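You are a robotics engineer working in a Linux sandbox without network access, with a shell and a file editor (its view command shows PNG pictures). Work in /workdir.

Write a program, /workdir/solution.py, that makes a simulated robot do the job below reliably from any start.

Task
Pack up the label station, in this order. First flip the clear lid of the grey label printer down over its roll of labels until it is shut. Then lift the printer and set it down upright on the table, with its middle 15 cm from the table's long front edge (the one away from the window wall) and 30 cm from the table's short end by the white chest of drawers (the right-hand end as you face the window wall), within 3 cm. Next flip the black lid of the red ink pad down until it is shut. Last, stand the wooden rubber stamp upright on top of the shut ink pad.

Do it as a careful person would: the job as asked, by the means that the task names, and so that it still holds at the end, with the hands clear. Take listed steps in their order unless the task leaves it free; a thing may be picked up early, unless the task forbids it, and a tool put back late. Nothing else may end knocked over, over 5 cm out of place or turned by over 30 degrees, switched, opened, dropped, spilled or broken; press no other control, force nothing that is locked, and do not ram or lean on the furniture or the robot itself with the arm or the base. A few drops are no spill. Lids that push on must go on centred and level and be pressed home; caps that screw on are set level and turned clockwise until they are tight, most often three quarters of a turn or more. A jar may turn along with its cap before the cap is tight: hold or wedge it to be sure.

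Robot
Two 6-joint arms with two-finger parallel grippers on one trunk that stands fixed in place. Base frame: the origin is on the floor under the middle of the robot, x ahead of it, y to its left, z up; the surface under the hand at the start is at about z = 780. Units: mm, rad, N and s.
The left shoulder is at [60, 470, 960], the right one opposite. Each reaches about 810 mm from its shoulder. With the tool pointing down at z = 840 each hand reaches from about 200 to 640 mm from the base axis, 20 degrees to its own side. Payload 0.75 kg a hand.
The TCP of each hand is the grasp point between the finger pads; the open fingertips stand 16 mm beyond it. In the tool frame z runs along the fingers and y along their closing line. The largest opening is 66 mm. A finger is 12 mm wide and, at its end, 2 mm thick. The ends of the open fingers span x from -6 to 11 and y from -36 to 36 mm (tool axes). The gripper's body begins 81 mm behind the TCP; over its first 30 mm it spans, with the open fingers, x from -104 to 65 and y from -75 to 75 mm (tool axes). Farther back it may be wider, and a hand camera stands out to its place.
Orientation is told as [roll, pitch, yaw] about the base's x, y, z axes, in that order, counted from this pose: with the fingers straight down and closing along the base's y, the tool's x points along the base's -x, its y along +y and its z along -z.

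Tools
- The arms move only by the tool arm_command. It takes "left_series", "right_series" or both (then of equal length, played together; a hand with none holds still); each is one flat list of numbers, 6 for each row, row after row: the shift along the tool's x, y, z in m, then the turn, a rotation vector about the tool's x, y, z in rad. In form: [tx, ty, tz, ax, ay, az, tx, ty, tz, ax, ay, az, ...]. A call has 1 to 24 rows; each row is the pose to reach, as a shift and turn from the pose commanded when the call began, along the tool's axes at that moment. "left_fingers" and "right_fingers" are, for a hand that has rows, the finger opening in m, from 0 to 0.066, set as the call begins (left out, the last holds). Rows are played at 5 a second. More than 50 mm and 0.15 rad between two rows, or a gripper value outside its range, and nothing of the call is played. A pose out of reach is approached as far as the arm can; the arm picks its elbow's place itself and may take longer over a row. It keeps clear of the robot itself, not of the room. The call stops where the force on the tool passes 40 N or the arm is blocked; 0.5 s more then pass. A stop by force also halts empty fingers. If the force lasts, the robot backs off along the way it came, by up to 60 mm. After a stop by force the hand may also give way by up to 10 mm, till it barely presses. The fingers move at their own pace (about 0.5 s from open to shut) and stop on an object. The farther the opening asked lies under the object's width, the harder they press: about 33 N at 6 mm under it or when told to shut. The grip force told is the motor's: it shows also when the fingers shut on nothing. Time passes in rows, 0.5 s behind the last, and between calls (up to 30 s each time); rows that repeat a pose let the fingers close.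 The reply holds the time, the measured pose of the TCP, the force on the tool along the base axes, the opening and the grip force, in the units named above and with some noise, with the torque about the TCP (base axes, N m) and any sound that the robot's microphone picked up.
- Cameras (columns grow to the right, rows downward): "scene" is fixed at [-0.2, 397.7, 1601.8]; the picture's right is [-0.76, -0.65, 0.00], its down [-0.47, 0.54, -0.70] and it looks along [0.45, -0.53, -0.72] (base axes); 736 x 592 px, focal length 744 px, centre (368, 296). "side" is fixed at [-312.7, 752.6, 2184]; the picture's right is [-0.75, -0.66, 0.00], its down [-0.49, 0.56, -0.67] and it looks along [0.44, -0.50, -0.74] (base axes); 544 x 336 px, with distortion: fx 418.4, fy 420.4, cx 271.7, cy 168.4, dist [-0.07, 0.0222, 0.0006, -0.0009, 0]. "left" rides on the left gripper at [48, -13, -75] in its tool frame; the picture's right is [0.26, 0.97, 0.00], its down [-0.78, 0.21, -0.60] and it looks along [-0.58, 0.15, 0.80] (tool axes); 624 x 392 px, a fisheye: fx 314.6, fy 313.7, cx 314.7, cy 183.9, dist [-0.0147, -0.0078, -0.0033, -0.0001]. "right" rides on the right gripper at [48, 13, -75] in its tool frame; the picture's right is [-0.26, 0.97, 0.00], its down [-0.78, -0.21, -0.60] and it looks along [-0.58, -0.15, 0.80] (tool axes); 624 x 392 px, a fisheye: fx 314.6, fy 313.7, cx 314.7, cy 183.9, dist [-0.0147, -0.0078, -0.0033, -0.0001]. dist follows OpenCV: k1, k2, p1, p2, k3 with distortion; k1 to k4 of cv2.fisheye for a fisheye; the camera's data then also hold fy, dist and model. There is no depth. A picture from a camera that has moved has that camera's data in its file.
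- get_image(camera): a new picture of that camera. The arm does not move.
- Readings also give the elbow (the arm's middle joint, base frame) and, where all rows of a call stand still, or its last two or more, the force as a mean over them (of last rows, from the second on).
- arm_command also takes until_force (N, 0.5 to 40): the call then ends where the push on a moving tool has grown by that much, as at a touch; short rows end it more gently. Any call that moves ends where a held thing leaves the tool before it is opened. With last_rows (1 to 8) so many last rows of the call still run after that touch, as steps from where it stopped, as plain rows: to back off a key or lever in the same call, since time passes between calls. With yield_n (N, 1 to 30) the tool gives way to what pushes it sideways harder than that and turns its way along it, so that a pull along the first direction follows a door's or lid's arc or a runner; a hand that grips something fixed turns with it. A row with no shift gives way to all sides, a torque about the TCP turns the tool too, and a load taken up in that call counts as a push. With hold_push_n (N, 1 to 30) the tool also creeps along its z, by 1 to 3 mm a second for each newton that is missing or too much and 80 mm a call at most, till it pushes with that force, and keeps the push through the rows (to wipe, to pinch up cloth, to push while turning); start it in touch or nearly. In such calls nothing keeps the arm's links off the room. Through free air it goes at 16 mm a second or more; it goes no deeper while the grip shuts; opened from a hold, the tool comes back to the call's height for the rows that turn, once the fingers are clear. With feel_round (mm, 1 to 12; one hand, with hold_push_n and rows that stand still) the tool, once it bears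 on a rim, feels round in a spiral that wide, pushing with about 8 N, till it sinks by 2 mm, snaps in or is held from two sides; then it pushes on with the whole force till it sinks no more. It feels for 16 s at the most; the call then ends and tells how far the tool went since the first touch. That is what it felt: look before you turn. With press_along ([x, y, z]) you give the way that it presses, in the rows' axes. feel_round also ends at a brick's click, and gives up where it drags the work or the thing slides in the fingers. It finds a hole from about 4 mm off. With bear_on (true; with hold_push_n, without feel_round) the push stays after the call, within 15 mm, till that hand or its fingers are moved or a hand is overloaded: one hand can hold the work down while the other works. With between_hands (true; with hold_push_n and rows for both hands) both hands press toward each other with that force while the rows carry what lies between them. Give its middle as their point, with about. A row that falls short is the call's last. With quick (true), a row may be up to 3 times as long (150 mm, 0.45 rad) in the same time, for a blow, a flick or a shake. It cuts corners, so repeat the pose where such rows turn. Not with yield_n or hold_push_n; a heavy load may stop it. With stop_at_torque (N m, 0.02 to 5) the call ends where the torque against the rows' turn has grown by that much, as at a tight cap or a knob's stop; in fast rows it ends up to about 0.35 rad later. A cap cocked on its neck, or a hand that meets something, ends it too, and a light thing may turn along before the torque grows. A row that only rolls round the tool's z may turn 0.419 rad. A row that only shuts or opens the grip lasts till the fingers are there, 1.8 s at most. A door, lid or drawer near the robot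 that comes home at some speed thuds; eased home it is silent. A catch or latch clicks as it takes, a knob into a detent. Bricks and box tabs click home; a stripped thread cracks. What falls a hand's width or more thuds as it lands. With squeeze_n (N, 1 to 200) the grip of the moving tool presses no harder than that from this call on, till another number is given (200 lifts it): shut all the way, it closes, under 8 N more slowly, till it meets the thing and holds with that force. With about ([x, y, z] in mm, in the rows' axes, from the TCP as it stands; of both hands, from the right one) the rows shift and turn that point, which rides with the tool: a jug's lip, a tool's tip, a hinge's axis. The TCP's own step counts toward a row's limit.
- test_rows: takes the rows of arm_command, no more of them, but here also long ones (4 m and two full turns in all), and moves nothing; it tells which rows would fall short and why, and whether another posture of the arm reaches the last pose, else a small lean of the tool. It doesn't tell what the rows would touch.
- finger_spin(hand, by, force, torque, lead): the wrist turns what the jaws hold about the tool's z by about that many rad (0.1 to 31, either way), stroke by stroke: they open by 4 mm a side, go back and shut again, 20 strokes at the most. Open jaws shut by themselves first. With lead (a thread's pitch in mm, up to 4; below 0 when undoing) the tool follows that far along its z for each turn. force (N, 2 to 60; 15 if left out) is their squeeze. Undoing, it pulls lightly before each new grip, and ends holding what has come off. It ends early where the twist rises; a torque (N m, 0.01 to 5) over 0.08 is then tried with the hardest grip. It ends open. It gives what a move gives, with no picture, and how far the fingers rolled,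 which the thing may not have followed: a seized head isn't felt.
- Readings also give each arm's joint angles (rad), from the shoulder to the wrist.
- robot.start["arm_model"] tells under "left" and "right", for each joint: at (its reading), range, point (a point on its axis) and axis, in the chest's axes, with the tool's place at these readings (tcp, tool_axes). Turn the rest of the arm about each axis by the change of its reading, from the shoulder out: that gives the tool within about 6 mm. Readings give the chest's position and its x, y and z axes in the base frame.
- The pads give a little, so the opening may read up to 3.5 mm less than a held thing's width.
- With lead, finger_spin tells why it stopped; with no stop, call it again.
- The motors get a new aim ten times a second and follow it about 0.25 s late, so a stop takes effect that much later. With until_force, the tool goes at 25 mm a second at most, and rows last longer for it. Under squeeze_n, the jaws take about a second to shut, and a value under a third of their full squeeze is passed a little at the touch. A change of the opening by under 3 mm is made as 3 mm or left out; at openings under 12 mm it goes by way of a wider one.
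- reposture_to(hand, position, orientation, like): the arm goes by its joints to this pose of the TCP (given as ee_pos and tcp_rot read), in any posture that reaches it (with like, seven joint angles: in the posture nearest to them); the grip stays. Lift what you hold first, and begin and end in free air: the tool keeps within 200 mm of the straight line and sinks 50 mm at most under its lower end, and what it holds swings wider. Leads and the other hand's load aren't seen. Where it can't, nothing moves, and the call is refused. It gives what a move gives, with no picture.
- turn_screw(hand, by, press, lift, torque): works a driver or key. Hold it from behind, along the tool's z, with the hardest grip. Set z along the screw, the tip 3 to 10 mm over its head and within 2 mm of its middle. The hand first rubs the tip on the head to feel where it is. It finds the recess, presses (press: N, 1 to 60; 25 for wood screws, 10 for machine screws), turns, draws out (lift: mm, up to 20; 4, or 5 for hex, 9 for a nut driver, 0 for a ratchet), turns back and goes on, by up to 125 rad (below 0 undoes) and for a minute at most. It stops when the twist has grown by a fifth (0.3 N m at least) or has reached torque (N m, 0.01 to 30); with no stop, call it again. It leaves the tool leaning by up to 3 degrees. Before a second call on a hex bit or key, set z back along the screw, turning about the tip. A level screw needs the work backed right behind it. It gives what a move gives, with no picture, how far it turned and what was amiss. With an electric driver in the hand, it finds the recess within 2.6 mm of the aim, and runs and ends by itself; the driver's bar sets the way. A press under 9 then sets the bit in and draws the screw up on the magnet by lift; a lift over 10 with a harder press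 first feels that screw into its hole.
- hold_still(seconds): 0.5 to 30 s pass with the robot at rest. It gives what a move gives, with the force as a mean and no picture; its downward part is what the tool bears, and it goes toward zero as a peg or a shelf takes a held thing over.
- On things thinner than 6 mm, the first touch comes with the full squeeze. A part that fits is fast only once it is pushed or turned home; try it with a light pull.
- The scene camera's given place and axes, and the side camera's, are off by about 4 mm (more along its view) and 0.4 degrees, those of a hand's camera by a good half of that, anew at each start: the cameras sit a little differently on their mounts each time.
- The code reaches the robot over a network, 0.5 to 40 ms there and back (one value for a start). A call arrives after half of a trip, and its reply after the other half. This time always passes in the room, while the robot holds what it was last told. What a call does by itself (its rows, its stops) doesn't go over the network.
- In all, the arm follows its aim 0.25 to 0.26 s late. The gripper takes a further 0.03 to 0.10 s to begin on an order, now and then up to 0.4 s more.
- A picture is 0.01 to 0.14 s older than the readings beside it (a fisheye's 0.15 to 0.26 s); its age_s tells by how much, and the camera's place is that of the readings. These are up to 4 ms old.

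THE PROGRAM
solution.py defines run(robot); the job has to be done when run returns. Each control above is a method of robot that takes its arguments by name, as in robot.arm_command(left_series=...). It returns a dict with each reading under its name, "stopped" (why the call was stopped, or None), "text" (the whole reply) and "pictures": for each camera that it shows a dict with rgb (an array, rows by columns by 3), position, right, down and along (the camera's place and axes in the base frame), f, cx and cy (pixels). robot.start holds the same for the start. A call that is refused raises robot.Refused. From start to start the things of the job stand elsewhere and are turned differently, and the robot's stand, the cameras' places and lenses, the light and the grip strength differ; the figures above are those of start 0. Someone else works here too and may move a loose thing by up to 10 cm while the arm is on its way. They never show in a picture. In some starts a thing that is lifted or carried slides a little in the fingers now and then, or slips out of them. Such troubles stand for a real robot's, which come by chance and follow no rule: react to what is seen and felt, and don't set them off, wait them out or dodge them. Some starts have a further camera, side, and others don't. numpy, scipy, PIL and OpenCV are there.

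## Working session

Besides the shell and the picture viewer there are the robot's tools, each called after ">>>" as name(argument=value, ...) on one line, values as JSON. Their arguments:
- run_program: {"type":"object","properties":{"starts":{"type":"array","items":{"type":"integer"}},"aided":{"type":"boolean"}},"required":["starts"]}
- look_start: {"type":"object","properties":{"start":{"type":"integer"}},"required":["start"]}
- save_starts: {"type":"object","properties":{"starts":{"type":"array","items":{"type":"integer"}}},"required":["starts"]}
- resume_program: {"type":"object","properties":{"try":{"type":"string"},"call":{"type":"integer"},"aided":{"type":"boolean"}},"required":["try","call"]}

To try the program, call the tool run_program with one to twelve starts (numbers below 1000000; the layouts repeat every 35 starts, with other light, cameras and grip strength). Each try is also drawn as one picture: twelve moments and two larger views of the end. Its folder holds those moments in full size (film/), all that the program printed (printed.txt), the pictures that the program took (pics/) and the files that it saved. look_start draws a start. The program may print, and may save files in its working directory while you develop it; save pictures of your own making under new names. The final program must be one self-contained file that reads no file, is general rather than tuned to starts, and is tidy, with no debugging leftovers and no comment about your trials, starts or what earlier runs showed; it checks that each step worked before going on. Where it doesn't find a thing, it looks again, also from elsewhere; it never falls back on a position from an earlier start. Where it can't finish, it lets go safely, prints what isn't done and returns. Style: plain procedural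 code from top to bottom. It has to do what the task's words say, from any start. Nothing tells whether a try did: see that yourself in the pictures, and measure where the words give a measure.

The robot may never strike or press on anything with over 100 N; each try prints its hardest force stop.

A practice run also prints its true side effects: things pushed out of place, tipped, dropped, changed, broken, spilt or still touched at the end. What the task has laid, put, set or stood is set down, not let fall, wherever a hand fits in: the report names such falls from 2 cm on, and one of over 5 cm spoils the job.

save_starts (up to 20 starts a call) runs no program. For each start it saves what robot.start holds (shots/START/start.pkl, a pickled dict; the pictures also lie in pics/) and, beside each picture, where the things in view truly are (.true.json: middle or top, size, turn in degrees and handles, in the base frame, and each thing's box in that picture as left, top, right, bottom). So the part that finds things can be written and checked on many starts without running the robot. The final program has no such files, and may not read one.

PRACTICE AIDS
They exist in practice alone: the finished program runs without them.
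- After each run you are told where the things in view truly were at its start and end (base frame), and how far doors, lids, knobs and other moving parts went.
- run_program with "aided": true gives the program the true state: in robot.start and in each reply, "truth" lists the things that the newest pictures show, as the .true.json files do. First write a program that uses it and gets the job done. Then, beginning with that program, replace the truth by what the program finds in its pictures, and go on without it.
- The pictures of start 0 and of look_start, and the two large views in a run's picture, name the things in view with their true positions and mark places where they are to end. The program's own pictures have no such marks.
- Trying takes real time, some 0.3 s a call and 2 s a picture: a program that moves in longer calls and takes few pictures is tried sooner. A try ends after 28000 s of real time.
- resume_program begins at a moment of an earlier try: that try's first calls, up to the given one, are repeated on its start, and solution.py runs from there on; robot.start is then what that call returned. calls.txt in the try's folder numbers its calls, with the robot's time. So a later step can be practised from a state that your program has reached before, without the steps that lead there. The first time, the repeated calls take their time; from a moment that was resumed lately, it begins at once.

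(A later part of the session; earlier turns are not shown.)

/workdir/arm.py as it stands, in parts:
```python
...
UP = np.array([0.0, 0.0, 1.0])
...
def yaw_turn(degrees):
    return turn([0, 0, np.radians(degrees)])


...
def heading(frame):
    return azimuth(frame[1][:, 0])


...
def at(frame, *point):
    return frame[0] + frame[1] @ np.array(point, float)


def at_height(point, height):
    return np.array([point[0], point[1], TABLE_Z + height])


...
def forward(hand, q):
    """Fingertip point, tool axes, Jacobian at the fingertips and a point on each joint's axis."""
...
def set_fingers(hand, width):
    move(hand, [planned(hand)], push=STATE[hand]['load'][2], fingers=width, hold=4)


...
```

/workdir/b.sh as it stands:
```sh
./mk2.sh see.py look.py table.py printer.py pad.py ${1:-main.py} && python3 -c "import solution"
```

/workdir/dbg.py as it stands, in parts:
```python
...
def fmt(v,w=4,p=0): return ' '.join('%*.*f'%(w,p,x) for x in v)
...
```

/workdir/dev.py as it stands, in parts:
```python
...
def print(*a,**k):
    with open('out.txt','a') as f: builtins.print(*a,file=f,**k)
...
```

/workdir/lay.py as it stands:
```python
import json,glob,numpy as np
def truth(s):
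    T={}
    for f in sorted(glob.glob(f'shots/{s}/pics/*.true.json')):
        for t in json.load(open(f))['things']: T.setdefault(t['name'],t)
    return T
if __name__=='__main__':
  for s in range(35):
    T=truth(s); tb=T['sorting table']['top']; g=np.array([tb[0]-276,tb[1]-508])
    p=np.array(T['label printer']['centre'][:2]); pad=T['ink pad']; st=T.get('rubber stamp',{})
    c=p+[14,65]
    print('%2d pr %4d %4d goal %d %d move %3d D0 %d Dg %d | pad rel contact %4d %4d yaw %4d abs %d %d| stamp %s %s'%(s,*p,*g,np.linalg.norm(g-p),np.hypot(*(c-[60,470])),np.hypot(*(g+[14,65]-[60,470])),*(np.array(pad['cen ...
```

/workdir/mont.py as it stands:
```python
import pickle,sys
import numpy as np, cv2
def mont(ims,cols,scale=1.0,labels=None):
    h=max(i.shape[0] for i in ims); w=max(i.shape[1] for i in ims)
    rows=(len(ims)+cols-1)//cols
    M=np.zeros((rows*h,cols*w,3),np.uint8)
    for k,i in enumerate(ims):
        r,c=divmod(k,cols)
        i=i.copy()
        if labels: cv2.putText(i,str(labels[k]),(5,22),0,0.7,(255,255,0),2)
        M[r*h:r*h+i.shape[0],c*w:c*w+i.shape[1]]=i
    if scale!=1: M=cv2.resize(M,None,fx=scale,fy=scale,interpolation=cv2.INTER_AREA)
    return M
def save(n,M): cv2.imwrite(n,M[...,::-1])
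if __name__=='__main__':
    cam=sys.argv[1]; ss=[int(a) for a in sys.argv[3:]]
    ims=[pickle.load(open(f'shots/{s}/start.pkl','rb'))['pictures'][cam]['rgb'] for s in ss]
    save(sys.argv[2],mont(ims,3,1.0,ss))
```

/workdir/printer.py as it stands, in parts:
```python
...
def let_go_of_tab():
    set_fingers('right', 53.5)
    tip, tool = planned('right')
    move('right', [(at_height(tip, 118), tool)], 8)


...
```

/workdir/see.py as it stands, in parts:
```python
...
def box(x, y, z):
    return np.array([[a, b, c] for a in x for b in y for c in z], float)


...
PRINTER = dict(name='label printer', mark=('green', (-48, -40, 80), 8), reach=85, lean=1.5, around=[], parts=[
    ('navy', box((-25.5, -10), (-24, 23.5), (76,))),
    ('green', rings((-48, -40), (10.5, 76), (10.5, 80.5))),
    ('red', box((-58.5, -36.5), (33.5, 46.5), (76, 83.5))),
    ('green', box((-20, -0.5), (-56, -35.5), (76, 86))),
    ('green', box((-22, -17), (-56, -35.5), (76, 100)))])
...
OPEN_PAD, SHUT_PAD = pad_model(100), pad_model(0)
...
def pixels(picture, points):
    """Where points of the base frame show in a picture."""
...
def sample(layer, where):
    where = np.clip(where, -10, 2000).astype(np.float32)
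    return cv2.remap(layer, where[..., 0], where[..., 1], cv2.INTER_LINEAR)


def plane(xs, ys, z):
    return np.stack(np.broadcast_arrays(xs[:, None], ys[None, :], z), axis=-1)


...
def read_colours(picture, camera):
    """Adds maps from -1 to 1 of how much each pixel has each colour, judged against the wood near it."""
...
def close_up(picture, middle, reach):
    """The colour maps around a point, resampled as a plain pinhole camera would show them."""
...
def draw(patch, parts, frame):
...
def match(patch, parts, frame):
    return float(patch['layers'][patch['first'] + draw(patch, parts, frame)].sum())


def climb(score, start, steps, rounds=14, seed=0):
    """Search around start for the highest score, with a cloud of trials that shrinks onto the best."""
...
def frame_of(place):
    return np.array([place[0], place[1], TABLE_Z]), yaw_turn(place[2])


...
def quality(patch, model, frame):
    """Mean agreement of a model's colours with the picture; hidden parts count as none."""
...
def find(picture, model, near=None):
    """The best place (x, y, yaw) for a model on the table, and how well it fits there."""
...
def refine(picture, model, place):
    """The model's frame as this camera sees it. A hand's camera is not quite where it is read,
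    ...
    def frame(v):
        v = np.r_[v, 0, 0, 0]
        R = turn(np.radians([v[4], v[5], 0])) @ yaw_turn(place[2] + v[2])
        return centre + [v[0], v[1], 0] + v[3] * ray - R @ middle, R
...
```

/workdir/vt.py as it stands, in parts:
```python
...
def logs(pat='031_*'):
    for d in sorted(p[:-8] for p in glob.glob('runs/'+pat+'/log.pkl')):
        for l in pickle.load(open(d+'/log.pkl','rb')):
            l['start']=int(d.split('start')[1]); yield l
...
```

View /workdir/v/z.png

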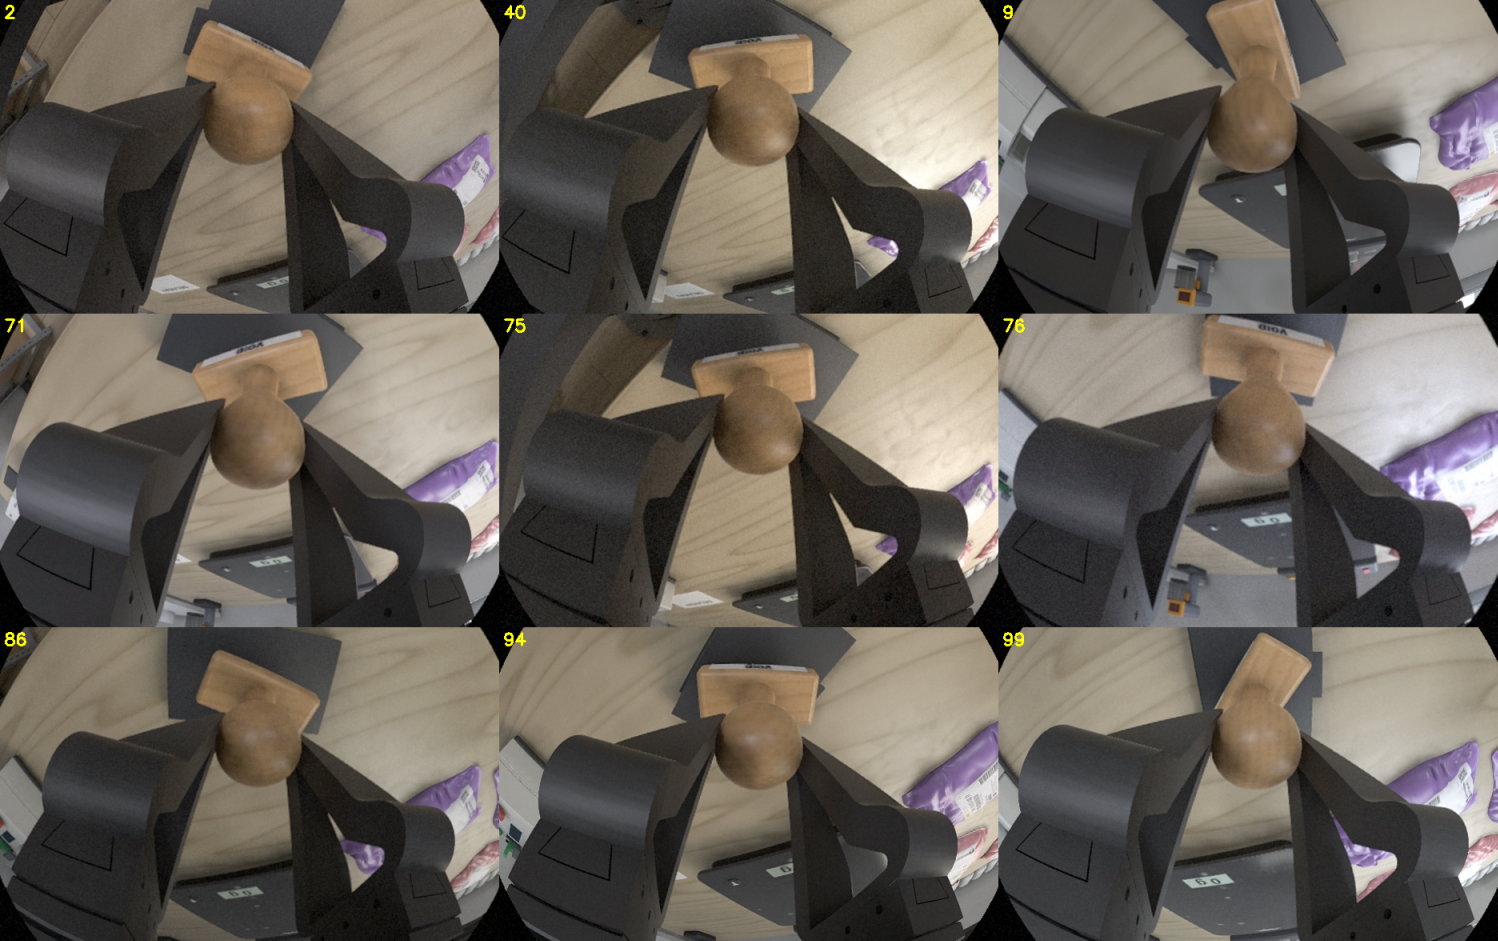

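```bash
cd /workdir; cat > t13.py <<'E'
exec(open('vt.py').read())
def agreement(p,parts,frame,reach,seen):
    patch=close_up(p,frame[0],reach)
    labels=draw(patch,parts,frame); vis=sample(seen,patch['where']).ravel()>0.9
    values=patch['layers'][patch['first']+labels]
    return [ (values[vis&(labels==patch['labels'][c])].mean() if (vis&(labels==patch['labels'][c])).sum()>30 else np.nan) for c in ('black','not black')]
for pat in ('039_*','040_*'):
  for l in logs(pat):
    if l['tag']=='held':
        p=read_colours(l['pic'],'left')
        tip,tool=forward('left',l['q']['left']+l['zero']['left'])[:2]
        c=at_height(tip-tool@[-3.6,0,13],0); yaw=l['truth']['ink pad']['yaw']
        seen=(p['free']*(p['colours']['orange']<0)).astype(np.float32); seen[100:]=0
        parts=SHUT_PAD['around']+SHUT_PAD['parts']
        f=lambda d:agreement(p,parts,(c+d,yaw_turn(yaw)),105,seen)
        o='%3d at0 %s |'%(l['start'],fmt(f(0*UP),5,2))
        for r in (10,20,30,50):
            v=np.array([f(yaw_turn(a)@[r,0,0]) for a in range(0,360,45)]); s=np.nanmin(v,axis=1)
            o+=' r%d min-of-two %s..%s'%(r,'%.2f'%s.min(),'%.2f'%s.max())
        print(o)
E
python3 t13.py 2>&1 | grep -v Warn
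cat > t14.py <<'E'
exec(open('vt.py').read())
TAB=box((-9,3),(-22,22),(96,))
for pat in ('039_*','040_*'):
  o={}
  for l in logs(pat):
    if l['tag']=='label printer green' and l['hand']=='right':
        p=read_colours(l['pic'],'right'); t=l['truth']
        place,fit=find(p,PRINTER,(np.r_[t['label printer']['centre'][:2],780.],np.eye(3)))
        fr,fit=refine(p,PRINTER,place)
        w=pixels(p,at(fr,0,0,0)+plane(np.linspace(-8,2,6),np.linspace(-20,20,12),96.)@fr[1].T)
        w2=pixels(p,at(fr,0,0,0)+plane(np.linspace(-50,-32,6),np.linspace(-15,15,12),76.)@fr[1].T)
        o.setdefault(l['start'],[]).append('%d:%.2f/%.2f'%(t['printer lid']['now'],sample(p['colours']['black'],w).mean(),np.median(sample(p['tone'],w)[...,2])-np.median(sample(p['tone'],w2)[...,2])))
  for s in o: print(s,' '.join(o[s]))
E
python3 t14.py
```

```text
  2 at0  0.85  0.79 | r10 min-of-two 0.35..0.77 r20 min-of-two 0.05..0.73 r30 min-of-two -0.16..0.65 r50 min-of-two -0.73..0.40
 40 at0  0.80  0.61 | r10 min-of-two 0.11..0.58 r20 min-of-two -0.44..0.38 r30 min-of-two -0.59..0.36 r50 min-of-two -0.86..0.30
  9 at0  0.72  0.63 | r10 min-of-two 0.21..0.71 r20 min-of-two 0.03..0.61 r30 min-of-two -0.13..0.44 r50 min-of-two -0.37..0.39
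 71 at0  0.76  0.83 | r10 min-of-two 0.37..0.70 r20 min-of-two -0.09..0.51 r30 min-of-two -0.29..0.31 r50 min-of-two -0.47..0.07
 75 at0  0.83  0.49 | r10 min-of-two -0.07..0.57 r20 min-of-two -0.47..0.33 r30 min-of-two -0.53..0.27 r50 min-of-two -0.70..0.26
 76 at0  0.30  0.75 | r10 min-of-two -0.17..0.38 r20 min-of-two -0.48..0.32 r30 min-of-two -0.66..0.35 r50 min-of-two -0.88..0.26
 86 at0  0.81  0.78 | r10 min-of-two 0.14..0.75 r20 min-of-two -0.37..0.58 r30 min-of-two -0.48..0.30 r50 min-of-two -0.54..0.08
 94 at0  0.84  0.84 | r10 min-of-two 0.33..0.77 r20 min-of-two 0.02..0.67 r30 min-of-two -0.17..0.48 r50 min-of-two -0.50..0.23
 99 at0  0.80  0.64 | r10 min-of-two 0.17..0.68 r20 min-of-two 0.01..0.59 r30 min-of-two -0.10..0.18 r50 min-of-two -0.45..0.10
2 105:-1.00/-0.10 105:-1.00/-0.13 105:-0.70/-0.15 0:1.00/-1.27 0:1.00/-1.26 0:1.00/-1.30
40 105:-1.00/-0.35 105:-0.63/-0.35 0:-0.50/-0.90 0:-0.13/-1.02 0:0.50/-1.18
9 105:-1.00/-0.34 105:-0.61/-0.37 0:0.92/-1.18 0:0.93/-1.23
71 105:-1.00/-0.28 105:-1.00/-0.28 105:-0.68/-0.31 0:0.17/-1.14 0:0.59/-1.20 0:0.72/-1.15
75 105:-0.86/-0.53 105:-0.99/-0.43 105:-0.51/-0.52 0:-0.31/-0.85 0:-0.32/-0.82 0:-0.17/-0.93
76 105:-1.00/-0.49 105:-0.68/-0.57 0:0.46/-0.97 0:0.68/-1.02 0:0.65/-1.06
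86 105:-1.00/-0.37 105:-1.00/-0.37 105:-0.60/-0.41 0:-0.03/-1.06 0:0.71/-1.08 0:0.92/-1.20
94 105:-1.00/-0.35 105:-0.60/-0.37 0:0.72/-1.13 0:0.63/-1.23 0:0.28/4.05 0:0.13/-1.03 0:0.29/-1.07
99 105:-1.00/-0.33 105:-1.00/-0.35 105:-0.59/-0.43 0:0.99/-1.15 0:0.95/-1.06 0:0.98/-1.14
```

```bash
cd /workdir; cat > t13.py <<'E'
exec(open('vt.py').read())
def below(picture,pad):
    patch = close_up(picture, pad[0], 130)
    doubt=np.array([25,25,25.])
    start=np.r_[pad[0][:2], heading(pad)]
    place, score = climb(lambda p: match(patch, SHUT_PAD['parts'], frame_of(p))-20*np.sum(((p-start)/doubt)**2), start, (15, 15, 10))
    return place-start, quality(patch,dict(SHUT_PAD,around=[]),frame_of(place))
for pat in ('039_*','040_*'):
  for l in logs(pat):
    if l['tag']=='held':
        p=read_colours(l['pic'],'left')
        tip,tool=forward('left',l['q']['left']+l['zero']['left'])[:2]
        c=at_height(tip-tool@[-3.6,0,13],0); yaw=l['truth']['ink pad']['yaw']
        seen=(p['colours']['orange']<0).astype(np.float32); seen[100:]=0
        p['colours']['black']=p['colours']['black']*seen
        d,q=below(p,(c,yaw_turn(yaw)))
        o='%3d at0 %s q%.2f |'%(l['start'],fmt(d,3),q)
        for r in (30,50,80):
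            v=[below(p,(c+yaw_turn(a)@[r,0,0],yaw_turn(yaw))) for a in range(0,360,45)]
            o+=' r%d '%r+' '.join('%d/%d'%(np.hypot(*d[:2]),100*q) for d,q in v if np.hypot(*d[:2])<25)
        print(o)
E
python3 t13.py 2>&1 | grep -v Warn
```

```text
  2 at0  -1   4   1 q0.26 | r30 21/23 9/24 r50 14/24 r80 12/0 20/28 0/0
 40 at0  -2  -2  -4 q0.38 | r30  r50  r80 
  9 at0  -1  -4   0 q0.26 | r30  r50  r80 
 71 at0  -3   0  -2 q0.33 | r30  r50  r80 3/0 11/0
 75 at0  -2   4  -1 q0.39 | r30  r50  r80 16/0
 76 at0   6   4  -5 q0.06 | r30 10/7 24/6 22/5 2/4 11/7 r50 24/7 13/6 24/8 r80 16/8 17/2
 86 at0  -2  -2   0 q0.44 | r30  r50  r80 0/0
 94 at0  -2   3  -0 q0.30 | r30 24/28 r50 15/24 r80 12/0
 99 at0   3   1   1 q0.25 | r30 15/28 24/26 14/23 13/22 20/27 r50  r80 
```

```bash
cd /workdir; cp printer.py old/printer_041.py; python3 - <<'E'
s=open('printer.py').read()
s=s.replace("set_fingers('right', 53.5)","set_fingers('right', 58)")
open('printer.py','w').write(s)
E
./b.sh; cat > mv.py <<'E'
import glob,re,sys
for d in sorted(sum([glob.glob('runs/%s_*'%a) for a in sys.argv[1:]],[])):
    seq={}
    for l in open(d+'/out.txt'):
        if '| true' in l:
            n=l[7:].split()[1]; t=l.split('| true')[1].split()[:4]; t='%s,%s,%s'%(t[0],t[1],t[3])
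            if not seq.setdefault(n,[]) or seq[n][-1]!=t: seq[n].append(t)
        if l.startswith('hop'): seq['printer'].append('H')
        if 'stopped' in l or 'reach' in l: seq.setdefault('!',[]).append(l[6:60])
    print(d[5:],' | '.join(k+' '+' '.join(v) for k,v in seq.items()))
E
python3 mv.py 039 040
```

```text
039_start2 printer 411,-88,0 H 375,-164,0 H 366,-199,0 | pad 323,187,-56 | stamp 272,399,-124 321,179,-153
039_start40 printer 352,-8,0 H 362,-121,0 H 376,-200,0 | pad 276,185,28 | stamp 286,300,-102 277,183,-118
039_start9 printer 474,-184,0 H 422,-200,0 | pad 483,61,8 | stamp 466,355,-162 487,61,170
040_start71 printer 434,-67,0 H 419,-157,0 H 411,-246,0 | pad 383,117,31 | stamp 522,164,-88 385,117,-102
040_start75 printer 352,-8,0 H 360,-108,1 H 374,-200,1 | pad 276,185,28 | stamp 286,300,-102 275,182,-117
040_start76 printer 444,-71,0 H 458,-187,0 H 464,-259,2 | pad 497,79,149 | stamp 524,258,-112 500,74,-129
040_start86 printer 415,-15,0 H 459,-156,0 H 472,-193,0 | pad 457,159,-121 | stamp 396,294,51 460,162,41
040_start94 printer 474,-114,0 H 440,-186,2 H 415,-168,7 H 439,-206,7 | pad 446,94,118 | stamp 455,241,-106 450,90,-120
040_start99 printer 465,-67,0 H 433,-143,1 H 416,-205,3 | pad 460,164,164 | stamp 329,327,-41 461,158,-51
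```

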